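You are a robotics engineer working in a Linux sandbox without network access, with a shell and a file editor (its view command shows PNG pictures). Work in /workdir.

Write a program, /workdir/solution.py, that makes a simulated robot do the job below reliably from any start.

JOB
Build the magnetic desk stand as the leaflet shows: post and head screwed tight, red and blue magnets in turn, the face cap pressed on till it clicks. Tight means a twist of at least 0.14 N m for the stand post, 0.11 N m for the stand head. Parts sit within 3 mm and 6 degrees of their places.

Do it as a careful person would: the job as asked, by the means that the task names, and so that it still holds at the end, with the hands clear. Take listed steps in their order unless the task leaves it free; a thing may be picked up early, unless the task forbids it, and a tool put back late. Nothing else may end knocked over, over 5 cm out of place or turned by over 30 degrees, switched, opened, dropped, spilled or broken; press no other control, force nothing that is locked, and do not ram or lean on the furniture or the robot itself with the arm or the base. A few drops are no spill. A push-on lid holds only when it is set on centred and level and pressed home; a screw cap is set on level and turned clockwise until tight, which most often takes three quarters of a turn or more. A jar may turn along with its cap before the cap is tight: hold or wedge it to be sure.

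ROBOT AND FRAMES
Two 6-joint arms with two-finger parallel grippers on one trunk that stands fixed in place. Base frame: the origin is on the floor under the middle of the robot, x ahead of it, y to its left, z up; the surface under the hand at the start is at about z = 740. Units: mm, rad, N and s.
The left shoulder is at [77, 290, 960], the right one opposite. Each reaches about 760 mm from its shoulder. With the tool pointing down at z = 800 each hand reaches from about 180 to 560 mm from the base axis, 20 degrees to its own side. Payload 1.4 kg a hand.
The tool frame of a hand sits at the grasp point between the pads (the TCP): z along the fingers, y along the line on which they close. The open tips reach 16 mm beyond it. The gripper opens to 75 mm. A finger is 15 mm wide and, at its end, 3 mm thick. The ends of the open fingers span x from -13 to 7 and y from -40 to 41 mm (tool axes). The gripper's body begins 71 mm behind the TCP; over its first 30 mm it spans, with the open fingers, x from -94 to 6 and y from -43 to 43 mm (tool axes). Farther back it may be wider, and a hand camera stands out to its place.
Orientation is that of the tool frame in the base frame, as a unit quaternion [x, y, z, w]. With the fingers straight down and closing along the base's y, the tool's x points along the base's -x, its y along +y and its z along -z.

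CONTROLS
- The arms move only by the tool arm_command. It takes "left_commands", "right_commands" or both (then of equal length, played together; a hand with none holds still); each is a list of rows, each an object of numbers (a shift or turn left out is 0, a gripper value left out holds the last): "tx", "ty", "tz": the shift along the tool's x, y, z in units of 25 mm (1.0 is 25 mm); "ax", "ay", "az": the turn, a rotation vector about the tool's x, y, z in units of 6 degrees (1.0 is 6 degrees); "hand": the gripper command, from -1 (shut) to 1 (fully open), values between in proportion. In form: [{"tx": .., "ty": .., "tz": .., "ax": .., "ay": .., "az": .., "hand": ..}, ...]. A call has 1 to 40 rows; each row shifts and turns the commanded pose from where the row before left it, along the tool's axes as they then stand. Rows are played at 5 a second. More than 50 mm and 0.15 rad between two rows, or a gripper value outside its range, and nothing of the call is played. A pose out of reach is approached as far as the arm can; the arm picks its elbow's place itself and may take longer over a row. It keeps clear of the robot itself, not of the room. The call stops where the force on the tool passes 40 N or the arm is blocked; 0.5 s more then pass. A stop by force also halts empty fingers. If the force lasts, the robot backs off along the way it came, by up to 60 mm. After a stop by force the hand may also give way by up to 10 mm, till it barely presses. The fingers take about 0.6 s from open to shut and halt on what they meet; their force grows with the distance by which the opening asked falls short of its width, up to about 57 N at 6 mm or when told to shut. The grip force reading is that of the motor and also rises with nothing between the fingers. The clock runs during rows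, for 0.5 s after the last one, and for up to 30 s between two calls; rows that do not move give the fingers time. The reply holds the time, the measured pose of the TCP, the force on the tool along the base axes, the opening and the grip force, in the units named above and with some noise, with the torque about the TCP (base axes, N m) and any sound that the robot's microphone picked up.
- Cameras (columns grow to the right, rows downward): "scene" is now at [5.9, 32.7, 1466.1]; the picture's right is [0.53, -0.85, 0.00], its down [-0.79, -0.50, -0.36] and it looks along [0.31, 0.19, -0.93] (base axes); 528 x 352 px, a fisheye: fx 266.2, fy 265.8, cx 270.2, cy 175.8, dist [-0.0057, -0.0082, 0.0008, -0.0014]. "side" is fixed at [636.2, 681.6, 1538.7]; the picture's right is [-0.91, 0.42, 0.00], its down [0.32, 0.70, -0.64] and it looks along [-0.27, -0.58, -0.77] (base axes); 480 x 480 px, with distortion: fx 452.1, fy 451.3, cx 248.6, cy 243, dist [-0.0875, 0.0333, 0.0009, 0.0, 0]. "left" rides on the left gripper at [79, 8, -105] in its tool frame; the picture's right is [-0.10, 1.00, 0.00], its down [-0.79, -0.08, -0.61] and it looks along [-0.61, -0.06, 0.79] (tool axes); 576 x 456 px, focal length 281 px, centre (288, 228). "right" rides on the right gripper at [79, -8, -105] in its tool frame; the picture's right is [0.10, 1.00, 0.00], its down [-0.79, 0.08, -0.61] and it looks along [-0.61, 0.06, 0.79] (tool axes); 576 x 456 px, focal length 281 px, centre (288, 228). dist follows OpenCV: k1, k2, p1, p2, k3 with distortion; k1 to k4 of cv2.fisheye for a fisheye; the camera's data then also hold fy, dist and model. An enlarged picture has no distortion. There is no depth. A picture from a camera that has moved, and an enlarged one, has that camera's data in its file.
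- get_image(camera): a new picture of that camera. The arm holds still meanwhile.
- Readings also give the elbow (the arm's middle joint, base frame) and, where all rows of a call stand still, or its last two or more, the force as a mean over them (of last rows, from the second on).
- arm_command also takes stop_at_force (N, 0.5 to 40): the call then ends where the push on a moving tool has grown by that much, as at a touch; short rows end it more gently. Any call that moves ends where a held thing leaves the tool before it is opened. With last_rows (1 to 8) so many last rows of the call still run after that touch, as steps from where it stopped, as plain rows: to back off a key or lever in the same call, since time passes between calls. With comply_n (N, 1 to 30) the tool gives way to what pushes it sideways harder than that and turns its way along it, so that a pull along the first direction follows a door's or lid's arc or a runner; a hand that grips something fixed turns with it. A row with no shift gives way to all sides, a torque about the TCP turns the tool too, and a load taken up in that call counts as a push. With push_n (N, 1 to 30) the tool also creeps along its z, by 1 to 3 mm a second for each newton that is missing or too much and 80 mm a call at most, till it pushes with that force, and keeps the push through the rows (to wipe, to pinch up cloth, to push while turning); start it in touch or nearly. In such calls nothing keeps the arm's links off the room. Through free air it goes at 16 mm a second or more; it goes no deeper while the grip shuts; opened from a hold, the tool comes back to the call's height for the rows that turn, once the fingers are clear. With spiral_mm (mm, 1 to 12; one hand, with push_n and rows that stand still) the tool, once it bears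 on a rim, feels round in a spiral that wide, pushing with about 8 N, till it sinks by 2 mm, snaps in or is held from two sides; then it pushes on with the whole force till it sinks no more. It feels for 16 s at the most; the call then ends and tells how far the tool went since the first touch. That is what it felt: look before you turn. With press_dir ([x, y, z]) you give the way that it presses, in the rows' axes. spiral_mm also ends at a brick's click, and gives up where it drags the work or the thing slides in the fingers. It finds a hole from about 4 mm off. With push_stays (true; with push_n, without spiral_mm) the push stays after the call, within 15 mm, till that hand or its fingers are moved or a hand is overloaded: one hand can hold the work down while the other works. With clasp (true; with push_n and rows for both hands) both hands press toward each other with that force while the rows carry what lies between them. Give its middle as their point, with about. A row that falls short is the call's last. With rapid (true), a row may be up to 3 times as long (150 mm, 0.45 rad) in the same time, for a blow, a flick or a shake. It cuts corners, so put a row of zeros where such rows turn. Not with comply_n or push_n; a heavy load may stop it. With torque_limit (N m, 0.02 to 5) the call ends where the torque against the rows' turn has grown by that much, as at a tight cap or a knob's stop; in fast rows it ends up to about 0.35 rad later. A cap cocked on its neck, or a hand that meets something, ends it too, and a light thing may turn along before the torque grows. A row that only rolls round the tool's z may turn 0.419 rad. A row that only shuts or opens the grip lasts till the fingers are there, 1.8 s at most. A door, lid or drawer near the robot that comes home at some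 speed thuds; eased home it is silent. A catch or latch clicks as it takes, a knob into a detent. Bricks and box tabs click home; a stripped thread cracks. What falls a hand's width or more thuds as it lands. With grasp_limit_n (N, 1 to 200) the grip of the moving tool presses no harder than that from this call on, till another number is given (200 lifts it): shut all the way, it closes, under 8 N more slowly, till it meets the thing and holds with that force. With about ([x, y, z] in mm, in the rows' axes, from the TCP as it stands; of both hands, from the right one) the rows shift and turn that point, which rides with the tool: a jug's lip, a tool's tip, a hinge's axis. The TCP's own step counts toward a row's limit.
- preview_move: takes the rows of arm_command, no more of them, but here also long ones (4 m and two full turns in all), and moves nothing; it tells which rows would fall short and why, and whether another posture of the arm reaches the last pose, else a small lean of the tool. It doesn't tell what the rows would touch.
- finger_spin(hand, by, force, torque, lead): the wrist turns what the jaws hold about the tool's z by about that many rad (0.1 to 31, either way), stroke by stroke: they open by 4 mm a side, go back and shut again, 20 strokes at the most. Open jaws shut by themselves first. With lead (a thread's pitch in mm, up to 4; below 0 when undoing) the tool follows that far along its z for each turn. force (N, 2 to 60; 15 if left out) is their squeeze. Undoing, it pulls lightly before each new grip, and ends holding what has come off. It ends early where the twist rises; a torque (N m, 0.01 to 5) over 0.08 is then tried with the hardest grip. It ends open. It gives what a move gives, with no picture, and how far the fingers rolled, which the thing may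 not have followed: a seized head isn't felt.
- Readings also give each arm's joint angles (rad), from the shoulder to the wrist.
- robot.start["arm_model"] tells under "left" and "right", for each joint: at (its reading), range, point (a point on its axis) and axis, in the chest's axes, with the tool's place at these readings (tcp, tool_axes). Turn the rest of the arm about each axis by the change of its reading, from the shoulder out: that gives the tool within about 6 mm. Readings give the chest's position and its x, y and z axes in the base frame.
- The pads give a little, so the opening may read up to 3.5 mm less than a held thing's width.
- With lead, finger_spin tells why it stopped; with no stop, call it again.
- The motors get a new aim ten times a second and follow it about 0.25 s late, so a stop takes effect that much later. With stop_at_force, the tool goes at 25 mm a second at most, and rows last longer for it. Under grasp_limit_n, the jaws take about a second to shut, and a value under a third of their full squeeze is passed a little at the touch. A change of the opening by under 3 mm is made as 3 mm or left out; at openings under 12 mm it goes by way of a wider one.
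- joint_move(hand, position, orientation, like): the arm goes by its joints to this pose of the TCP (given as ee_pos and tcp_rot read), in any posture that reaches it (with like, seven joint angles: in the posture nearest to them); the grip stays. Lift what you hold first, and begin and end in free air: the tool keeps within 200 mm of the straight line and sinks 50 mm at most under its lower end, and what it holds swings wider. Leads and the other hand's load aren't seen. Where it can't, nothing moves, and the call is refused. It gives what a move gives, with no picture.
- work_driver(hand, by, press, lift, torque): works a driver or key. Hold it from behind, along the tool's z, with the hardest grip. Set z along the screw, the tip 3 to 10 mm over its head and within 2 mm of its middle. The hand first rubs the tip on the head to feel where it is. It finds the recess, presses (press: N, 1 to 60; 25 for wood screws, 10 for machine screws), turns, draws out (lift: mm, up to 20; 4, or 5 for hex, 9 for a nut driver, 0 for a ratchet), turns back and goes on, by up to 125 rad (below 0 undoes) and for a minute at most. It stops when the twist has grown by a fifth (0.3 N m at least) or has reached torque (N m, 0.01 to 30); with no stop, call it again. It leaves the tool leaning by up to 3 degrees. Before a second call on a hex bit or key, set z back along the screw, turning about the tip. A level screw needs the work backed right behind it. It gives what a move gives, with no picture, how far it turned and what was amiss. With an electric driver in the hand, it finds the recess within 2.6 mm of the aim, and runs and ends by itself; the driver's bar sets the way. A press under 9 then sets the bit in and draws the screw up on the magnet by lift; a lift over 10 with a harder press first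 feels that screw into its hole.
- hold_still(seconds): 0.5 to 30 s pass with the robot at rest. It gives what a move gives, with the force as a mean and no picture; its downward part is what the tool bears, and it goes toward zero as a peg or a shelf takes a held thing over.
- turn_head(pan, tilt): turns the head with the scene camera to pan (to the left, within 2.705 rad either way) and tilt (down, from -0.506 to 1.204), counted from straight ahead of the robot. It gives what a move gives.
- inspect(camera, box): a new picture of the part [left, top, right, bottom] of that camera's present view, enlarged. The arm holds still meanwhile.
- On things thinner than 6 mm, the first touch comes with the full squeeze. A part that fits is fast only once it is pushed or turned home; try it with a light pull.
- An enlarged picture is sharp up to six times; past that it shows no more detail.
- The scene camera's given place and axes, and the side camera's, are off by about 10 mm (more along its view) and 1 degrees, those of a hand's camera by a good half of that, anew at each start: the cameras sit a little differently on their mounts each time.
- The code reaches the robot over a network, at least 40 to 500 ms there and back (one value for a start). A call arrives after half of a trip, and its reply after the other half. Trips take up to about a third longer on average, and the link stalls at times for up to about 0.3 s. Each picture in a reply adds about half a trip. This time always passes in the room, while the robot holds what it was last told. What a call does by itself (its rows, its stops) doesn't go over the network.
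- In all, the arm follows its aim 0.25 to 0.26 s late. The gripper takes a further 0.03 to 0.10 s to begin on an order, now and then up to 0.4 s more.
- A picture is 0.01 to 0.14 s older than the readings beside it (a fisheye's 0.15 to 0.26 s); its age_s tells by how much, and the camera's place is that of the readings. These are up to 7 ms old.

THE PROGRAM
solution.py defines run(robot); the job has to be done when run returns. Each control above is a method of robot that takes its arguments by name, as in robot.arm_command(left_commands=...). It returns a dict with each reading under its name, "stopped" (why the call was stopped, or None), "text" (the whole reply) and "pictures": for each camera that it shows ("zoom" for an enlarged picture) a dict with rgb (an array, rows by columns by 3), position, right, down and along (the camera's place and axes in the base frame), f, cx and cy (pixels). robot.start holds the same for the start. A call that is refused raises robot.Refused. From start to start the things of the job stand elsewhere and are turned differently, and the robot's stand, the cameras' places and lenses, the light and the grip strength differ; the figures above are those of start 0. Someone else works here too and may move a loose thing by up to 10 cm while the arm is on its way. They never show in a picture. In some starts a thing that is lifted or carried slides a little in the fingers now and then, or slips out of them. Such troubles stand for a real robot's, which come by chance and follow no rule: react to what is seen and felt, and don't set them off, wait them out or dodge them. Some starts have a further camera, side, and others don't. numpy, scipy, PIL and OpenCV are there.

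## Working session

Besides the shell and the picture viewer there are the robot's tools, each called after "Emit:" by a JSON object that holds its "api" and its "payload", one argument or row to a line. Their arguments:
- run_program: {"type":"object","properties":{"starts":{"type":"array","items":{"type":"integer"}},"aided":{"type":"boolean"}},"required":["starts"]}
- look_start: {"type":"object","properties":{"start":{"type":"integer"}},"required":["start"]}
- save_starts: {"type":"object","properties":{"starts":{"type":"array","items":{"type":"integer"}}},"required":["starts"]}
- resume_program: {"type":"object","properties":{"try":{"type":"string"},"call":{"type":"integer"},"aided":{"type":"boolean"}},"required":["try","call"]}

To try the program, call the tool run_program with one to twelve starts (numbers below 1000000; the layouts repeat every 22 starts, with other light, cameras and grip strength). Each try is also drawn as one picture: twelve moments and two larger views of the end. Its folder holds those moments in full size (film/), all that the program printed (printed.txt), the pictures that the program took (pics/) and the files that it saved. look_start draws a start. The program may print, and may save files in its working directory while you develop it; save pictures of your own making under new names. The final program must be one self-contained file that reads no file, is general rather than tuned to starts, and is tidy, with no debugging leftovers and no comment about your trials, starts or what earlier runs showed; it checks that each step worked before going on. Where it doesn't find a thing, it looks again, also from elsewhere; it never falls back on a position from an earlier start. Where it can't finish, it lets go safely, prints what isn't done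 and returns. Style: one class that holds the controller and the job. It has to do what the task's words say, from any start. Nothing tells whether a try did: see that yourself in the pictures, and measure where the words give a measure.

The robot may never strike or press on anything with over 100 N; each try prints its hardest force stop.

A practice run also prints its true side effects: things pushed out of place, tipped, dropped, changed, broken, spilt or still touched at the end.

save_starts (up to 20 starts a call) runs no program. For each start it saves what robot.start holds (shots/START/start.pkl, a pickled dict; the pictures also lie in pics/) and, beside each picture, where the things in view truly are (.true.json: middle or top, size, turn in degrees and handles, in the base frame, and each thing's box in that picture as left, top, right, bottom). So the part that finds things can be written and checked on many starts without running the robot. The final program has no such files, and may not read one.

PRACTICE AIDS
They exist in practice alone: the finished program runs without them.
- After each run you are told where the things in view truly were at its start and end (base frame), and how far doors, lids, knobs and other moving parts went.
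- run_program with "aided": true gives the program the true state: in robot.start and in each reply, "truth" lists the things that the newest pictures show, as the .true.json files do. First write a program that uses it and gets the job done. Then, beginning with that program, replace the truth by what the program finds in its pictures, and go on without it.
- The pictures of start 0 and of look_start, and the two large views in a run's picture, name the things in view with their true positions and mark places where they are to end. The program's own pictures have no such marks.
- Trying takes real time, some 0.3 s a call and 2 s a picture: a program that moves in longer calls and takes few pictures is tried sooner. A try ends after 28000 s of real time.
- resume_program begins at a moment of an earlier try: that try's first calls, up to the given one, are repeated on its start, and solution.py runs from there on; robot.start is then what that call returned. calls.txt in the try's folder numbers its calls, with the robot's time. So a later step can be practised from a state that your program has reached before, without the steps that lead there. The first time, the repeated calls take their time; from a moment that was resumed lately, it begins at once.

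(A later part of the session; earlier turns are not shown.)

```bash
cd /workdir && wc -l src/*.py && cat src/00_head.py src/10_geom.py src/15_parts.py
```

```text
   83 src/00_head.py
  335 src/10_geom.py
  136 src/15_parts.py
   95 src/20_arm.py
   98 src/25_find.py
  373 src/30_ctrl.py
  172 src/40_survey.py
  331 src/50_pick.py
  142 src/60_screw.py
   70 src/70_job.py
    4 src/90_run.py
 1839 total
"""Builds the magnetic desk stand with two soft arms, steered by their hand cameras."""
import collections
import contextlib
import functools
import itertools
import math

import cv2
import numpy as np
from scipy.optimize import least_squares
from scipy.spatial import ConvexHull
from scipy.spatial.transform import Rotation

Trouble = RuntimeError      # a step did not work out

DEG = math.pi / 180
UP = np.array([0.0, 0.0, 1.0])

# The arm (mm, rad). Joints: base, shoulder, elbow, wrist pitch, wrist swing, roll.
SIDE = {"left": 1, "right": -1}
UPPER_ARM, FOREARM, WRIST, TOOL = 264.0, (245.0, 60.0), 73.6, np.array([44.0, 0.0, 166.75])
ROW_UNITS = np.array([25.0] * 3 + [6 * DEG] * 3)
ROW_GRAIN = np.array([0.1] * 3 + [0.01 * DEG] * 3)                  # to which the robot rounds each row
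JOINT_LOW = np.array([-2.0, -1.0, 0.45, -1.5, -1.45, -2.03])
JOINT_HIGH = np.array([2.0, 1.9, 2.75, 1.5, 1.45, 2.03])
DEAD_BAND = np.array([0.25, 1.27, 0.97, 0.72, 0.74, 0.78]) * DEG    # how far friction keeps a joint behind its aim
DROOP = np.array([0, 0.27, 0.22, 0, 0, 0]) * DEG                    # how far weight pulls it past its aim
SCATTER = np.array([0.2, 0.4, 0.45, 0.4, 0.2, 0.25]) * DEG          # how much the place where it sticks varies
AIM_DOUBT = np.diag(np.r_[2, 2, 2, np.array([0.3] * 3 + [0.1] * 6) * DEG] ** 2)
KICK = np.array([1.0, 1.9, 2.0, 1.3, 1.1, 1.3]) * DEG               # the shortest pulse of the aim that moves it
KICK_GAIN = np.array([0.4, 0.8, 0.8, 0.42, 0.32, 0.35])
ALL_JOINTS = np.ones(6, bool)
ELBOW_STILL = np.array([1, 1, 0, 1, 1, 1], bool)
WRIST_JOINTS = np.array([0, 0, 0, 1, 1, 1], bool)
SHOULDER = np.array([0, 1, 0, 0, 0, 0], bool)
LIFTING_JOINTS = np.array([0, 1, 1, 0, 0, 0], bool)
STIFFNESS = np.array([80.0, 80.0, 80.0, 10.0, 10.0, 10.0])        # N m / rad
ARM_SPREAD = np.r_[12, 12, 7, np.array([0.8, 0.8, 2, 3, 3, 4, 3, 4, 0.7, 0.7, 0.7]) * DEG,
                   2.5, 1.5, 2.5, np.array([0.6, 0.6, 0.6]) * DEG]

SIGHTING = (0.8, 0.8, 0.5, 0.15, 0.15, 0.2)                          # what play in the joints adds (mm, degrees)
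EDGE_WEIGHT = 0.25        # worth of one edge point, in 1 / px^2

# The bench (mm).
TABLE, MAT = 740.0, 752.0
PALLET = (150.0, 350.0)   # half sizes
REGION = (250, 470, 0)    # half sizes of where parts are looked for, about a point 35 mm behind the pallet's middle
PEGS = ((75, 135, 0), (75, -135, 0))
STOCK = {"foot": 1, "cover": 1, "head": 1, "cap": 1, "ballast": 2, "post": 1, "ring": 1, "red": 3, "blue": 3}
DECKS = {"foot": (50, 8.2), "cover": (50, 13), "head": (29.5, 23)}   # what can carry a thing: its radius and height

# Colours in Lab: the hues (degrees) between which each lies, and its least chroma.
COLOURS = {"mat": (160, 215, 13), "red": (5, 45, 26), "ring": (48, 95, 30), "blue": (262, 305, 20)}
CLEAR_SHARE = {"foot": 0.65, "cover": 0.58, "head": 0.65, "cap": 0.62, "ballast": 0.85, "post": 0.55}

# How a part is held: its width, the heights over its bottom of the fingertips and of the middle of what they can
# hold, the play on each side, and the squeeze (N).
Grip = collections.namedtuple("Grip", "width height middle play squeeze")
GRIPS = {"ballast": Grip(54, 6, 7.4, 7, 40), "cover": Grip(25, 15.5, 19, 8, 40), "ring": Grip(24, 2.5, 5, 7, 30),
         "post": Grip(20, 45, 50, 8, 40), "head": Grip(59, 9, 16.7, 7, 40), "red": Grip(12, 5, 6, 5, 25),
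         "blue": Grip(12, 6.5, 6, 5, 25), "cap": Grip(59, 4, 7, 7, 25)}

# What is screwed: the fingertips' height on it, its height on its guide when home, and the twist (N m) it needs.
Screw = collections.namedtuple("Screw", "height home twist")
SCREWS = {"post": Screw(45, 44.3, 0.14), "head": Screw(6, 84.3, 0.11)}
CAP_TOP = 16.0

LEANS = {"red": (0, 12, 24), "blue": (0, 12, 24), "ring": (0, 15, 30, 45), "ballast": (0, 15, 30)}   # rights itself from
TIPS = np.array([1.5, 0, 14])   # the point between the fingertips, in the tool frame

# A way to move a part from its pose: the hand, the tool's pose on the part, where it is let go and where it then rests.
Way = collections.namedtuple("Way", "cost part pose hand hold goal rest", defaults=[None] * 5)
AWKWARD = 45

# The order of the leaflet: each part's kind, the part that guides it, and the height over that part's bottom at which
# it comes to rest. Over that rest: where it is clear of all, where it is lined up, where it meets its guide, and
# where it is past the last edge on which it could catch.
Step = collections.namedtuple("Step", "kind guide height clear hover entry inside")
STEPS = ([Step("ballast", "foot", 3.6, 9, 10, 4.4, 2.1)] * 2 +
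         [Step("cover", "foot", 9.4, 47, 41, 35, 20), Step("ring", "foot", 34.3, 22, 26, 20, 6.5),
          Step("post", "foot", 50, 6, 11, 5, 2.7), Step("head", "post", 90, 6, 11, 5, 2.7)] +
         [Step("red", "head", 19, 12, 10, 4, 2.2)] * 3 + [Step("blue", "head", 19, 12, 10, 4, 2.6)] * 3 +
         [Step("cap", "head", 21, 10, 14, 2.5, 1.0)])

# ---------------------------------------------------------------- geometry

def unit(v):
    v = np.asarray(v, float)
    return v / (np.linalg.norm(v, axis=-1, keepdims=True) + 1e-12)


def limited(v, most):
    return unit(v) * min(np.linalg.norm(v), most)


def rot_x(a):
    c, s = math.cos(a), math.sin(a)
    return np.array([[1, 0, 0], [0, c, -s], [0, s, c]])


def rot_y(a):
    c, s = math.cos(a), math.sin(a)
    return np.array([[c, 0, s], [0, 1, 0], [-s, 0, c]])


def rot_z(a):
    c, s = math.cos(a), math.sin(a)
    return np.array([[c, -s, 0], [s, c, 0], [0, 0, 1]])


def rot_exp(w):
    return cv2.Rodrigues(np.asarray(w, float).reshape(3, 1))[0]


def rot_log(R):
    axis = np.array([R[2, 1] - R[1, 2], R[0, 2] - R[2, 0], R[1, 0] - R[0, 1]]) / 2
    sine = math.sqrt(axis @ axis)
    cosine = (R[0, 0] + R[1, 1] + R[2, 2] - 1) / 2
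    if cosine < -0.99:
        return Rotation.from_matrix(R).as_rotvec()
    return axis * (math.atan2(sine, cosine) / sine if sine > 1e-12 else 1.0)


def rot_between(a, b):
    """The shortest turn that takes direction a to direction b."""
    a, b = unit(a), unit(b)
    axis = np.cross(a, b)
    return rot_exp(unit(axis) * math.atan2(np.linalg.norm(axis), a @ b))


def frame(p=(0, 0, 0), R=None):
    T = np.eye(4)
    T[:3, 3] = p
    if R is not None:
        T[:3, :3] = R
    return T


def inverse(T):
    return frame(-T[:3, :3].T @ T[:3, 3], T[:3, :3].T)


def apply(T, points):
    return np.asarray(points, float) @ T[:3, :3].T + T[:3, 3]


def nudged(T, xi):
    """T shifted by xi[:3] and turned by xi[3:], both along its own axes."""
    return T @ frame(xi[:3], rot_exp(xi[3:]))


def offset(A, B):
    """The xi with nudged(A, xi) == B."""
    D = inverse(A) @ B
    return np.r_[D[:3, 3], rot_log(D[:3, :3])]


def shifted(T, d):
    return frame(T[:3, 3] + d, T[:3, :3])


def turned(T, R, about):
    return frame(about + R @ (T[:3, 3] - about), R @ T[:3, :3])


def heading(v):
    return math.atan2(v[1], v[0])


def wrap(a, period=2 * math.pi):
    return (a + period / 2) % period - period / 2


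def tilt_of(T):
    return math.acos(min(1.0, max(-1.0, T[2, 2])))


# ---------------------------------------------------------------- shapes and their edges

def prism(r, z0, z1, x=0.0, y=0.0):
    """An upright cylinder as half-spaces n.p <= d."""
    a = np.arange(24) * math.pi / 12
    n = np.c_[np.cos(a), np.sin(a), 0 * a]
    return np.r_[np.c_[n, 0.985 * r - 0.1 + n @ (x, y, 0)], [[0, 0, 1, z1 - 0.1], [0, 0, -1, -z0 - 0.1]]]


def hull(points):
    planes = np.unique(ConvexHull(points).equations.round(6), axis=0)
    return planes * (1, 1, 1, -1)


def corners(lo, hi):
    return np.array(list(itertools.product(*zip(lo, hi))), float)


def rectangle(a, b, z, x=0.0):
    c = [(x - a, -b, z), (x + a, -b, z), (x + a, b, z), (x - a, b, z)]
    return [(c[i], c[(i + 1) % 4]) for i in range(4)]


def placed(solids, T):
    out = []
    for s in solids:
        n = s[:, :3] @ T[:3, :3].T
        out.append(np.c_[n, s[:, 3] + n @ T[:3, 3]])
    return out


def joined(pieces):
    """One shape of several, each given with its pose."""
    return dict(pieces=pieces, exact=True, solids=[s for piece, T in pieces for s in placed(piece["solids"], T)])


def hidden(points, eye, solids):
    """Which points have one of the convex solids between them and the eye."""
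    out = np.zeros(len(points), bool)
    for s in solids:
        room = s[:, 3] - points @ s[:, :3].T
        rate = (eye - points) @ s[:, :3].T
        t = room / np.where(np.abs(rate) < 1e-9, 1e-9, rate)
        enter = np.maximum(np.where(rate < 0, t, -np.inf).max(1), 0)
        leave = np.minimum(np.where(rate >= 0, t, np.inf).min(1), 1)
        out |= leave > enter
    return out


def outline(shape, eye, step):
    """Points and tangents of a shape's edges as seen from eye (all in the shape's axes)."""
    points, tangents = [], []
    for piece, T in shape.get("pieces", ()):
        own_points, own_tangents = outline(piece, apply(inverse(T), eye), step)
        points.append(apply(T, own_points))
        tangents.append(own_tangents @ T[:3, :3].T)
    for x, y, z, r, half in shape.get("circles", ()):
        n = int(np.clip(2 * math.pi * r / step, 16, 120))
        a = heading(eye) + (np.arange(n) + 0.5) * 2 * math.pi / n
        a = a[half * (np.cos(a - heading(eye)) - r / math.hypot(eye[0], eye[1], 1)) >= 0]
        points.append(np.c_[x + r * np.cos(a), y + r * np.sin(a), z + 0 * a])
        tangents.append(np.c_[-np.sin(a), np.cos(a), 0 * a])
    lines = list(shape.get("lines", ()))
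    for r, z0, z1 in shape.get("walls", ()):
        far = math.hypot(eye[0], eye[1])
        if far > 1.2 * r:
            for side in (-1, 1):
                a = heading(eye) + side * math.acos(r / far)
                lines.append(((r * math.cos(a), r * math.sin(a), z0), (r * math.cos(a), r * math.sin(a), z1)))
    for a, b in lines:
        a, b = np.array(a, float), np.array(b, float)
        n = int(np.clip(np.linalg.norm(b - a) / step, 2, 40))
        points.append(a + np.outer((np.arange(n) + 0.5) / n, b - a))
        tangents.append(np.tile(unit(b - a), (n, 1)))
    return np.vstack(points), np.vstack(tangents)


def project(view, points):
    q = (np.asarray(points, float) - view["pose"][:3, 3]) @ view["pose"][:3, :3]
    return q[..., :2] / np.maximum(q[..., 2:], 1e-3) * view["f"] + view["centre"]


def sight(view, pixels):
    """Unit rays through pixels, in the base frame."""
    d = (np.asarray(pixels, float) - view["centre"]) / view["f"]
    return unit(np.concatenate([d, np.ones(d.shape[:-1] + (1,))], -1) @ view["pose"][:3, :3].T)


def on_level(view, pixels, z):
    eye, d = view["pose"][:3, 3], sight(view, pixels)
    return eye + d * ((z - eye[2]) / np.minimum(d[..., 2:], -1e-3))


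def make_view(picture, pose):
    lab = cv2.cvtColor(picture["rgb"].astype(np.float32) / 255, cv2.COLOR_RGB2Lab)
    lab = cv2.GaussianBlur(lab, (0, 0), 0.9)
    grain = float(np.median(np.linalg.norm(lab[:, 2:] - lab[:, :-2], axis=2))) / 2
    return {"rgb": picture["rgb"], "lab": lab, "grain": max(grain, 0.12), "pose": pose, "f": picture["f"],
            "centre": np.array([picture["cx"], picture["cy"]]) - 0.5, "screens": []}


def seen_edges(view, shape, T, spacing=5.0):
    """The edge points of a shape at pose T that the view should show, with their normals in the picture."""
    eye = view["pose"][:3, 3]
    own_eye = apply(inverse(T), eye)
    points, tangents = outline(shape, own_eye, spacing * np.linalg.norm(own_eye) / view["f"])
    world = apply(T, points)
    px = project(view, world)
    along = project(view, apply(T, points + 0.1 * tangents)) - px
    height, width = view["lab"].shape[:2]
    keep = (px > 4).all(1) & (px < (width - 5, height - 5)).all(1)
    keep &= ~hidden(points, own_eye, shape.get("solids", ())) & ~hidden(world, eye, view["screens"])
    along = unit(along[keep])
    return points[keep], px[keep], np.c_[-along[:, 1], along[:, 0]]


def probe_edges(view, px, normals, reach):
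    """For each point, the step along its normal to the likeliest edge, and how clear that edge is (0 to 1)."""
    s = np.arange(-math.ceil(reach) - 2, math.ceil(reach) + 3, dtype=np.float32)
    along = np.c_[normals[:, 1], -normals[:, 0]]
    profile = 0
    for side in (-1.5, 0, 1.5):
        grid = ((px + side * along)[:, None] + normals[:, None] * s[:, None]).astype(np.float32)
        profile = profile + cv2.remap(view["lab"], grid, None, cv2.INTER_LINEAR, borderMode=cv2.BORDER_REPLICATE)
    slope = np.linalg.norm(profile[:, 2:] - profile[:, :-2], axis=2) / 6
    before, mid, after = slope[:, :-2], slope[:, 1:-1], slope[:, 2:]
    peak = (mid >= before) & (mid > after)
    at = s[2:-2] + 0.5 * (before - after) / np.minimum(before - 2 * mid + after, -1e-6) * peak
    clear = peak * mid ** 2 / (mid ** 2 + (4 * view["grain"]) ** 2)
    best = np.argmax(clear * mid ** 0.3 * np.exp(-(at / reach) ** 2), axis=1)
    rows = np.arange(len(px))
    return at[rows, best], clear[rows, best]


def edge_rates(view, T, points, normals):
    """Where a shape's points show, and how far they move along their normals as the shape is nudged."""
    C = inverse(view["pose"]) @ T
    q = apply(C, points)
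    flat = q[:, :2] / q[:, 2:]
    push = np.c_[normals, -(normals * flat).sum(1)] * view["f"] / q[:, 2:] @ C[:3, :3]
    return flat * view["f"] + view["centre"], np.c_[push, np.cross(points, push)]


def fit_shape(view, shape, T, prior, reaches=(10, 6, 4, 2.5, 2)):
    """Pull a shape's edges onto the picture's edges.

    prior is (pose, information) about the shape's own axes. Returns the pose, the information that the picture
    alone gives, and the share of the edges that were found. Rounded edges make a part look a little larger or
    smaller, and so nearer or farther, than it is; the fit allows for that."""
    depth = np.r_[(T[:3, 3] - view["pose"][:3, 3]) @ T[:3, :3], 0, 0, 0] * (0.003 if shape.get("exact") else 0.01)
    loose = loosened(prior[1], np.outer(depth, depth))
    for reach in reaches:
        points, px, normals = seen_edges(view, shape, T)
        if len(points) < 12:
            return T, np.zeros((6, 6)), 0.0
        step, clear = probe_edges(view, px, normals, reach)
        goal = px + normals * step[:, None]
        for _ in range(3):
            px, J = edge_rates(view, T, points, normals)
            miss = ((goal - px) * normals).sum(1)
            weight = clear / (1 + (miss / (0.3 * reach)) ** 2) ** 2 * EDGE_WEIGHT
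            info = J.T @ (J * weight[:, None])
            T = nudged(T, np.linalg.solve(info + loose, J.T @ (weight * miss) + loose @ offset(T, prior[0])))
    share = float(np.sum(clear * np.exp(-(miss / 1.5) ** 2))) / max(len(miss), 24)
    return nudged(T, depth * (depth @ loose @ offset(T, prior[0]))), loosened(info, np.outer(depth, depth)), share


def loosened(info, variance):
    return np.linalg.inv(np.linalg.inv(info + spread(*[300] * 6)) + variance)


def grown(image, radius):
    return cv2.dilate(image, cv2.getStructuringElement(cv2.MORPH_ELLIPSE, (2 * int(radius) + 1,) * 2))


def edge_maps(view, slack):
    """For 12 directions, how clear an edge across that direction lies within slack pixels."""
    if "edges" not in view:
        gx, gy = (cv2.Sobel(view["lab"], cv2.CV_32F, i, 1 - i, scale=1 / 8) for i in (1, 0))
        xx, xy, yy = (gx * gx).sum(2), (gx * gy).sum(2), (gy * gy).sum(2)
        view["edges"] = []
        for a in np.arange(12) * math.pi / 12:
            c, s = math.cos(a), math.sin(a)
            across = np.maximum(c * c * xx + 2 * c * s * xy + s * s * yy, 0)
            power = np.maximum(np.sqrt(across) - 2 * np.sqrt(np.maximum(xx + yy - across, 0)), 0)
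            power = cv2.GaussianBlur(power, (0, 0), 1.0) ** 2
            view["edges"].append(power / (power + (3 * view["grain"]) ** 2))
    if view.get("slack") != slack:
        view["slack"] = slack
        view["maps"] = np.stack([cv2.GaussianBlur(grown(m, slack), (0, 0), 0.5 * slack) for m in view["edges"]])
    return view["maps"]


def best_shifts(view, maps, shape, poses, shifts, apart, count):
    """Try each pose at each shift; returns for each pose the best few (score, pose, shift), apart pixels apart."""
    height, width = maps.shape[1:]
    found = []
    for T in poses:
        points, _, normals = seen_edges(view, shape, T, spacing=9.0)
        if len(points) < 8:
            continue
        pick = np.linspace(0, len(points) - 1, min(len(points), 70)).astype(int)
        bins = np.round(np.arctan2(normals[pick, 1], normals[pick, 0]) * 12 / math.pi).astype(int) % 12
        px = np.round(project(view, apply(T, points[pick]) + shifts[:, None])).astype(int)
        score = maps[bins, px[..., 1].clip(0, height - 1), px[..., 0].clip(0, width - 1)].mean(1)
        middle = px.mean(1)
        for _ in range(count):
            i = int(np.argmax(score))
            found.append((score[i], T, shifts[i]))
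            score[np.linalg.norm(middle - middle[i], axis=1) < apart] = -1
    return found


def scan_shape(view, shape, poses, shifts, slack, count):
    """The best few (pose, shift) of all poses at all shifts."""
    found = best_shifts(view, edge_maps(view, slack), shape, poses, shifts, 3 * slack, count)
    return [(T, shift) for _, T, shift in sorted(found, key=lambda f: -f[0])[:count]]


def find_shape(view, shape, poses, doubt, info, deep=0, slack=None):
    """Search for a shape within doubt mm of some poses, across the line of sight, and fit it with info as prior."""
    to_it = poses[0][:3, 3] - view["pose"][:3, 3]
    pixel = np.linalg.norm(to_it) / view["f"]
    slack = slack or int(np.clip(doubt / pixel / 20, 3, 7))
    shifts = lattice((doubt, doubt, deep), (slack * pixel, slack * pixel, max(deep / 2, 1))) @ rot_between(UP, -to_it).T
    guesses = [(poses[0], np.zeros(3))] + scan_shape(view, shape, poses, shifts, slack, 4)
    reaches = (3 * slack, 2 * slack, min(5, 2 * slack), min(3.5, 2 * slack), 2.5, 2)
    return max((fit_shape(view, shape, shifted(T, shift), (T, info), reaches) for T, shift in guesses),
               key=lambda fit: fit[2] * len(seen_edges(view, shape, fit[0])[0]) ** 0.5)


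def spread(*sigmas):
    """An information matrix from six spreads: three in mm, three in degrees."""
    return np.diag(np.r_[sigmas[:3], np.radians(sigmas[3:])] ** -2.0)


def lattice(half, step):
    """Shifts on a grid of the given half-widths and steps along x, y and z."""
    axes = [np.arange(-int(h / s), int(h / s) + 1) * s for h, s in zip(half, np.broadcast_to(step, 3))]
    return np.stack(np.meshgrid(*axes), -1).reshape(-1, 3)


# ---------------------------------------------------------------- the parts and the gripper

def turned_shape(rims, walls, body, near=(), far=(), holes=(), lines=(), exact=False):
    """A round part: its rims (z, r), some of which show only on the near or the far side, the walls whose
    sides show (r, z0, z1), its bulk (r, z0, z1) and its holes (x, y, z, r)."""
    circles = [(0, 0, z, r, half) for half, group in ((0, rims), (1, near), (-1, far)) for z, r in group]
    return dict(circles=circles + [(*hole, 0) for hole in holes], walls=walls, lines=lines, exact=exact,
                solids=[prism(*b) for b in body])


POCKETS = [(18.12 * math.cos(a), 18.12 * math.sin(a)) for a in np.arange(6) * math.pi / 3]
MAGNET = turned_shape([(12, 5.2), (11.15, 6), (0.75, 6), (0, 5.2)], [(6, 1, 11)], [(6, 0.9, 11), (5, 0, 12)])
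SHAPES = {
    "foot": turned_shape([(8.2, 50), (0, 50), (18.2, 8.9), (8.2, 8.9), (54.3, 3)], [(4, 18, 52), (8.9, 8, 18)],
                         [(50, 0, 8), (8.9, 8, 18), (4, 18, 52.5)],
                         lines=rectangle(10.75, 27.75, 8.2, 23) + rectangle(10.75, 27.75, 8.2, -23), exact=True),
    "ballast": dict(lines=rectangle(9.5, 26.7, 14.9) + rectangle(9.8, 26.8, 0.4),
                    solids=[hull(corners((-9.7, -26.7, 0), (9.7, 26.7, 14.3)))]),
    "cover": turned_shape([(0, 50), (24.6, 12.5), (13, 12.5), (24.6, 5.1)], [(12.5, 13, 24)],
                          [(50, 0.2, 10), (48.8, 9, 12.6), (12.3, 12, 24.3)], near=[(13, 48.8)], far=[(12.65, 49.45)]),
    "ring": turned_shape([(10, 11.33), (9.33, 12), (0.67, 12), (9.33, 4.57)], [(12, 1, 9)], [(12, 0.7, 9.3)]),
    "post": turned_shape([(84.3, 9.8), (0, 10), (94.6, 3)], [(10, 0, 83), (4, 85, 92)],
                         [(10, 0.2, 83.8), (3.9, 83, 93.3)]),
    "head": turned_shape([(23, 26.5), (19.05, 29.5), (19.05, 26.5), (14.45, 29.5), (0, 10)], [],
                         [(26.5, 19.3, 22.9), (29.5, 14.7, 18.8), (10, 0, 15)],
                         holes=[(x, y, 23, 6.48) for x, y in POCKETS], exact=True),
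    "red": MAGNET,
    "blue": MAGNET,
    "cap": turned_shape([(0, 29.5)], [(29.5, 0, 13)], [(29.5, 0.2, 13), (26.5, 0, 15.7)],
                        near=[(12, 29.5), (14.9, 26.8)], far=[(16, 26.8), (14.7, 29.4)]),
}
MAT_SHAPE = dict(lines=rectangle(PALLET[0] - 4, PALLET[1] - 4, 0), exact=True)
LEAFLET = dict(lines=[((0, -210, 3), (0, 210, 3))] + [((0, y, 3), (45, y, 65)) for y in (-210, 210)])
LEAFLET_BULK = np.array([(x, y, z) for y in (-215, 215) for x, z in ((-4, 0), (-4, 5), (185, 270), (250, 0))], float)


def finger_point(width, side, x, z, depth=1.0):
    """A point of a finger in the tool frame; depth runs from its pad (0) to its back (1)."""
    thickness = 2.9 + 0.178 * (16 - z) + 0.25 * min(max(-14 - z, 0), 35)
    return x, side * (width / 2 + depth * thickness), z


def finger_back(z):
    return -4 - 0.886 * (16 - z)


def finger_shape(width):
    """The edges of both fingertips that the hand's camera sees against the mat."""
    lines = []
    for side in (-1, 1):
        ends = (((7, 15.3, 1), (7, -12, 1)), ((7, 16.25, 0.27), (7, 16.25, 0.9)), ((7, 16, 0), (-4, 16, 0)),
                ((-4, 16, 0), (finger_back(0), 0, 0)))
        lines += [[finger_point(width, side, *end) for end in pair] for pair in ends]
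    return dict(lines=lines, exact=True)


def finger_solids(width):
    return [hull([finger_point(width - 0.6, side, x, z, depth) for z in zs for x in (7.3, finger_back(z) - 0.3)
                  for depth in (0, 1.2)]) for side in (-1, 1) for zs in ((16.5, -14), (-14, -71))]


@functools.lru_cache(maxsize=None)
def gripper_balls(width):
    """Balls (x, y, z, r) in the tool frame that cover the fingers, the gripper's body and its camera."""
    balls = []
    for z, step, r in [(z, 3, 0) for z in (16, 13, 10, 7, 4)] + [(z, 7, 1) for z in (0, -6, -12, -20)] + \
                      [(z, 14, 4) for z in (-32, -45, -58)]:
        for x in np.linspace(7, finger_back(z), int((7 - finger_back(z)) / step) + 2):
            balls += [(*finger_point(width, side, x, z, depth), r) for side in (-1, 1) for depth in (0, 1)]
    balls += [(*p, 12) for p in lattice((45, 36, 18), 18 - 1e-6) + (-42, 0, -99)]
    balls += [(x, y, z, 16) for x, z in ((82, -108), (55, -116), (28, -120), (0, -124)) for y in (-8, 8)]
    balls += [(-TOOL[0], 0, z, 33) for z in (-120, -145, -170, -195)]
    return np.array(balls)


@functools.lru_cache(maxsize=None)
def part_balls(kind):
    points, _ = outline(SHAPES[kind], np.array([500.0, 0, 0]), 8)
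    return np.c_[points, np.zeros(len(points))]


def moved_balls(T, balls):
    return np.c_[apply(T, balls[:, :3]), balls[:, 3]]


def gaps(balls, solids):
    """The least room between some balls and each of some convex solids; above 30 mm it is only an estimate."""
    points = np.ascontiguousarray(balls[:, :3].T)
    low, high = (balls[:, :3] - balls[:, 3:]).min(0), (balls[:, :3] + balls[:, 3:]).max(0)
    rough = [(s[:, :3] @ (low + high) / 2 - np.abs(s[:, :3]) @ (high - low) / 2 - s[:, 3]).max() for s in solids]
    return np.array([far if far > 30 else ((s[:, :3] @ points - s[:, 3:]).max(0) - balls[:, 3]).min()
                     for s, far in zip(solids, rough)])


def clearance(balls, solids):
    return gaps(balls, solids).min(initial=1e3)


def part_points(kind, T):
    return apply(T, part_balls(kind)[:, :3])


def span_of(kind):
    return part_balls(kind)[:, :2].max()


def grip_pose(kind, yaw, pitch, height=None):
    """Where the tool holds a part, in the part's axes."""
    R, height = tool_axes(yaw, pitch), GRIPS[kind].height if height is None else height
    lowest = min((R @ (x, 0, 16))[2] for x in (-4, 7))
    x, y, _ = R @ (1.5 + 3.5 * pitch, 0, 16)
    ahead = (GRIPS[kind].middle - height - 2) * math.tan(pitch - 20 * DEG) if kind == "head" else 0
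    return frame(rot_z(yaw) @ (ahead, 0, height - lowest) - (x, y, 0), R)


def tipped(kind, pose, yaw, lean):
    """A part standing at pose, tipped over its lower edge about the line on which a grip at yaw closes."""
    edge = rot_z(yaw) @ (np.sign(lean) * part_balls(kind)[:, 0].max(), 0, 0)
    return pose @ turned(np.eye(4), rot_z(yaw) @ rot_y(lean) @ rot_z(-yaw), edge)


def namings(kind, pose):
    """A part that looks the same upside down has two poses. Returns those that are not head down."""
    poses = [pose]
    if kind in ("ballast", "ring", "red", "blue"):
        poses.append(turned(pose, rot_exp(pose[:3, 1] * math.pi), middle_of(kind, pose)))
    return [T for T in poses if T[2, 2] > -0.5]


def like(kind, pose, old):
    """Of the poses that describe the same lie of a part, the one nearest to old."""
    pose = max(namings(kind, pose) or [pose], key=lambda T: T[:3, 2] @ old[:3, 2])
    period = {"ballast": math.pi, "head": math.pi / 3}.get(kind, 1e-6)
    turn = heading((pose[:3, :3].T @ rot_between(old[:3, 2], pose[:3, 2]) @ old[:3, :3])[:, 0])
    return pose @ frame(R=rot_z(turn - wrap(turn, period)))
```

```bash
cd /workdir && cat src/20_arm.py src/25_find.py
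```

```text
# ---------------------------------------------------------------- the arm

PLATFORM = hull(corners((-165, -480, 795), (163, 480, 859)))
BODY = [hull(corners((-300, -700, 0), (172, 700, 865))), prism(80, 0, 1005, 51, 300), prism(80, 0, 1005, 51, -300)]


def arm_base(hand):
    return np.array([60.0, 300.0 * SIDE[hand], 960.0])


def chain(hand, a):
    """The tool pose and the six joint axes (points, directions) at joint angles a."""
    base = arm_base(hand)
    R0 = rot_z(a[0])
    shoulder = base + 20 * R0[:, 0]
    elbow = shoulder + R0 @ rot_y(a[1]) @ (0, 0, UPPER_ARM)
    wrist = elbow + R0 @ rot_y(a[1] + a[2]) @ (-FOREARM[1], 0, FOREARM[0])
    R3 = R0 @ rot_y(a[1] + a[2] + a[3])
    knuckle = wrist + WRIST * R3[:, 2]
    R = R3 @ rot_x(-a[4]) @ rot_z(a[5])
    points = np.array([base, shoulder, elbow, wrist, knuckle, knuckle])
    axes = np.array([R0[:, 2], R0[:, 1], R0[:, 1], R0[:, 1], -R3[:, 0], R[:, 2]])
    return frame(knuckle + R @ TOOL, R), points, axes


def forward(hand, a):
    return chain(hand, a)[0]


def jacobian(hand, a, point=None):
    """How a point on the tool shifts (mm) and the tool turns (rad) with each joint."""
    T, points, axes = chain(hand, a)
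    return np.r_[np.cross(axes, (T[:3, 3] if point is None else point) - points).T, axes.T]


def backward(hand, T):
    """The joint angles for tool pose T; where the arm is too short, they stretch it."""
    R = T[:3, :3]
    w = T[:3, 3] - R @ TOOL - arm_base(hand)
    a0 = heading(w)
    local = rot_z(-a0) @ R
    a4 = math.asin(np.clip(local[1, 2], -1, 1))
    pitch = math.atan2(local[0, 2], local[2, 2]) % (2 * math.pi)
    a5 = heading((rot_y(pitch) @ rot_x(-a4)).T @ local[:, 0])
    out = math.hypot(w[0], w[1]) - 20 - WRIST * math.sin(pitch)
    up = w[2] - WRIST * math.cos(pitch)
    fore = math.hypot(*FOREARM)
    c = (out * out + up * up - UPPER_ARM ** 2 - fore ** 2) / (2 * UPPER_ARM * fore)
    c = min(max(c, -1.0), 1.0)
    bend = math.acos(c)
    a1 = math.atan2(out, up) - math.atan2(fore * math.sin(bend), UPPER_ARM + fore * c)
    a2 = bend + math.atan2(FOREARM[1], FOREARM[0])
    return np.array([a0, a1, a2, pitch - a1 - a2, a4, a5])


def levers(a):
    """How far out the wrist is from the shoulder, the elbow and the wrist's pitch joint."""
    forearm = FOREARM[0] * math.sin(a[1] + a[2]) - FOREARM[1] * math.cos(a[1] + a[2])
    return np.cumsum([WRIST * math.sin(a[1] + a[2] + a[3]), forearm, UPPER_ARM * math.sin(a[1])])[::-1]


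def sag(a, x):
    """How far the arm's own weight bends each joint beyond its reading."""
    return np.r_[0, x[11:14] * levers(a) / 500, 0, 0]


def burden(a):
    """By what factor the arm's own weight changes each joint's friction."""
    return np.r_[1, 0.24 + abs(levers(a)[0]) / 500, 1, 1, 1, 1]


def arm_balls(hand, a, width):
    """Balls in the tool frame that cover the gripper, the wrist and the forearm."""
    T, points, axes = chain(hand, a)
    balls = [(*(points[4] + out * axes[4]), 36) for out in (45, 72)]
    balls += [(*p, 42) for p in np.linspace(points[3], points[2], 6)]
    return np.r_[gripper_balls(round(width)), moved_balls(inverse(T), np.array(balls))]


def body_room(hand, a, width):
    """The room between the gripper and the robot's own body, of which the robot keeps it clear."""
    return clearance(moved_balls(forward(hand, a), gripper_balls(round(width))), BODY)


def true_pose(hand, a, x):
    """The tool pose at read angles a, given the arm's errors x: base, joint zeros, sag and hand."""
    T = forward(hand, a + x[5:11] + sag(a, x))
    return nudged(shifted(turned(T, rot_exp((x[3], x[4], 0)), arm_base(hand)), x[:3]), x[14:20])


def tool_axes(yaw, pitch):
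    """The tool with its pads closing level, facing along yaw, its tips leaning forward by pitch."""
    return rot_z(yaw) @ np.diag([-1.0, 1.0, -1.0]) @ rot_y(-pitch)


# ---------------------------------------------------------------- finding things in a wide view

def resting(kind, R):
    """The pose of a part turned by R that lies on the plane z = 0 with its middle over the origin."""
    points = part_balls(kind)[:, :3]
    x, y, _ = R @ (0, 0, points[:, 2].max() / 2)
    return frame((-x, -y, -(points @ R.T)[:, 2].min()), R)


@functools.lru_cache(maxsize=None)
def rests(kind):
    """The poses in which a part may lie: the upright ones, and those on its side or askew."""
    def around(count, degrees, tilt=0.0, spin=0):
        return [resting(kind, rot_z(k * degrees / count * DEG) @ rot_y(tilt * DEG) @ rot_z(spin * DEG))
                for k in range(count)]

    upright = around(*{"foot": (12, 180), "ballast": (18, 180), "head": (4, 60)}.get(kind, (1, 0)))
    if kind == "head":
        return upright, around(12, 360, 36.5) + around(12, 360, 36.5, 30) + around(6, 360, 16) + around(6, 360, 16, 30)
    askew = {"foot": (0, 0), "ballast": (18, 180, 90), "post": (48, 360, 90), "cover": (8, 360, 14), "cap": (8, 360, 16)}
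    return upright, around(*askew.get(kind, (9, 180, 90)))


def middle_of(kind, T):
    return apply(T, (0, 0, part_balls(kind)[:, 2].max() / 2))


def colour_mask(view, colour):
    low, high, least = COLOURS[colour]
    a, b = view["lab"][..., 1], view["lab"][..., 2]
    hue = np.degrees(np.arctan2(b, a))
    return (((hue - low) % 360 < high - low) & (np.hypot(a, b) > least)).astype(np.uint8)


def silhouette(view, points):
    mask = np.zeros(view["lab"].shape[:2], np.uint8)
    return cv2.fillConvexPoly(mask, cv2.convexHull(project(view, points).clip(-1e4, 1e4).astype(np.int32)), 1)


def blurred(mask, sigma):
    return cv2.GaussianBlur(mask.astype(np.float32), (0, 0), sigma)


def patches(mask, pixel):
    """Where a colour covers more than a few small parts could."""
    return grown((blurred(mask, 22 / pixel) > 0.22).astype(np.uint8), 14 / pixel)


def colour_spots(mask, radius):
    """The middles of round patches of about that radius (px), the fullest first."""
    fill = blurred(mask, 0.6 * radius)
    spots = []
    while fill.max() > 0.35 and len(spots) < 12:
        spots.append(cv2.minMaxLoc(fill)[3])
        cv2.circle(fill, spots[-1], int(1.75 * radius), 0, -1)
    return spots


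def mat_outline(view):
    """The green mat's pose, roughly, from its patch of colour."""
    _, labels, stats, _ = cv2.connectedComponentsWithStats(colour_mask(view, "mat"))
    if len(stats) < 2:
        raise Trouble("the pallet is not seen")
    mask = labels == 1 + np.argmax(stats[1:, cv2.CC_STAT_AREA])
    rim = cv2.convexHull(np.argwhere(mask)[:, ::-1])[:, 0]
    middle, size, degrees = cv2.minAreaRect(on_level(view, rim, MAT)[:, :2].astype(np.float32))
    if np.abs(np.sort(size) / 2 / PALLET - 1).max() > 0.2:
        raise Trouble("the pallet is not seen")
    return frame((*middle, MAT), rot_z(wrap((degrees + 90 * (size[0] > size[1])) * DEG, math.pi))), mask


def unbent(picture, pose):
    """A fisheye picture as a plain view."""
    height, width = picture["rgb"].shape[:2]
    lens = np.array([[picture["f"], 0, picture["cx"]], [0, picture.get("fy", picture["f"]), picture["cy"]], [0, 0, 1]])
    plain = np.array([[picture["f"], 0, width], [0, picture["f"], height], [0, 0, 1]])
    grid = cv2.fisheye.initUndistortRectifyMap(lens, np.array(picture["dist"], float), np.eye(3), plain,
                                               (2 * width, 2 * height), cv2.CV_32FC1)
    rgb = cv2.remap(picture["rgb"], *grid, cv2.INTER_LINEAR)
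    return make_view({"rgb": rgb, "f": picture["f"], "cx": width, "cy": height}, pose), np.dstack(grid)


def stitched(pictures, pose, points):
    """Enlarged pictures from one standpoint, joined into one view that shows the points."""
    f = 1.15 * np.linalg.norm(points.mean(0) - pose[:3, 3])
    px = project({"pose": pose, "f": f, "centre": np.zeros(2)}, points)
    centre, size = -px.min(0), tuple(np.ptp(px, axis=0).astype(int))
    total, weight = 0, 1e-6
    for picture in pictures:
        scale = f / picture["f"]
        shift = centre - 0.5 - scale * (np.array([picture["cx"], picture["cy"]]) - 0.5)
        warp = np.c_[scale * np.eye(2), shift]
        inside = np.pad(np.ones(np.subtract(picture["rgb"].shape[:2], 4), np.uint8), 2)
        share = cv2.warpAffine(cv2.distanceTransform(inside, cv2.DIST_C, 3), warp, size)[..., None] ** 2
        total = total + share * cv2.warpAffine(picture["rgb"], warp, size, flags=cv2.INTER_CUBIC)
        weight = weight + share
    return make_view({"rgb": (total / weight).round().astype(np.uint8), "f": f, "cx": centre[0], "cy": centre[1]}, pose)
```

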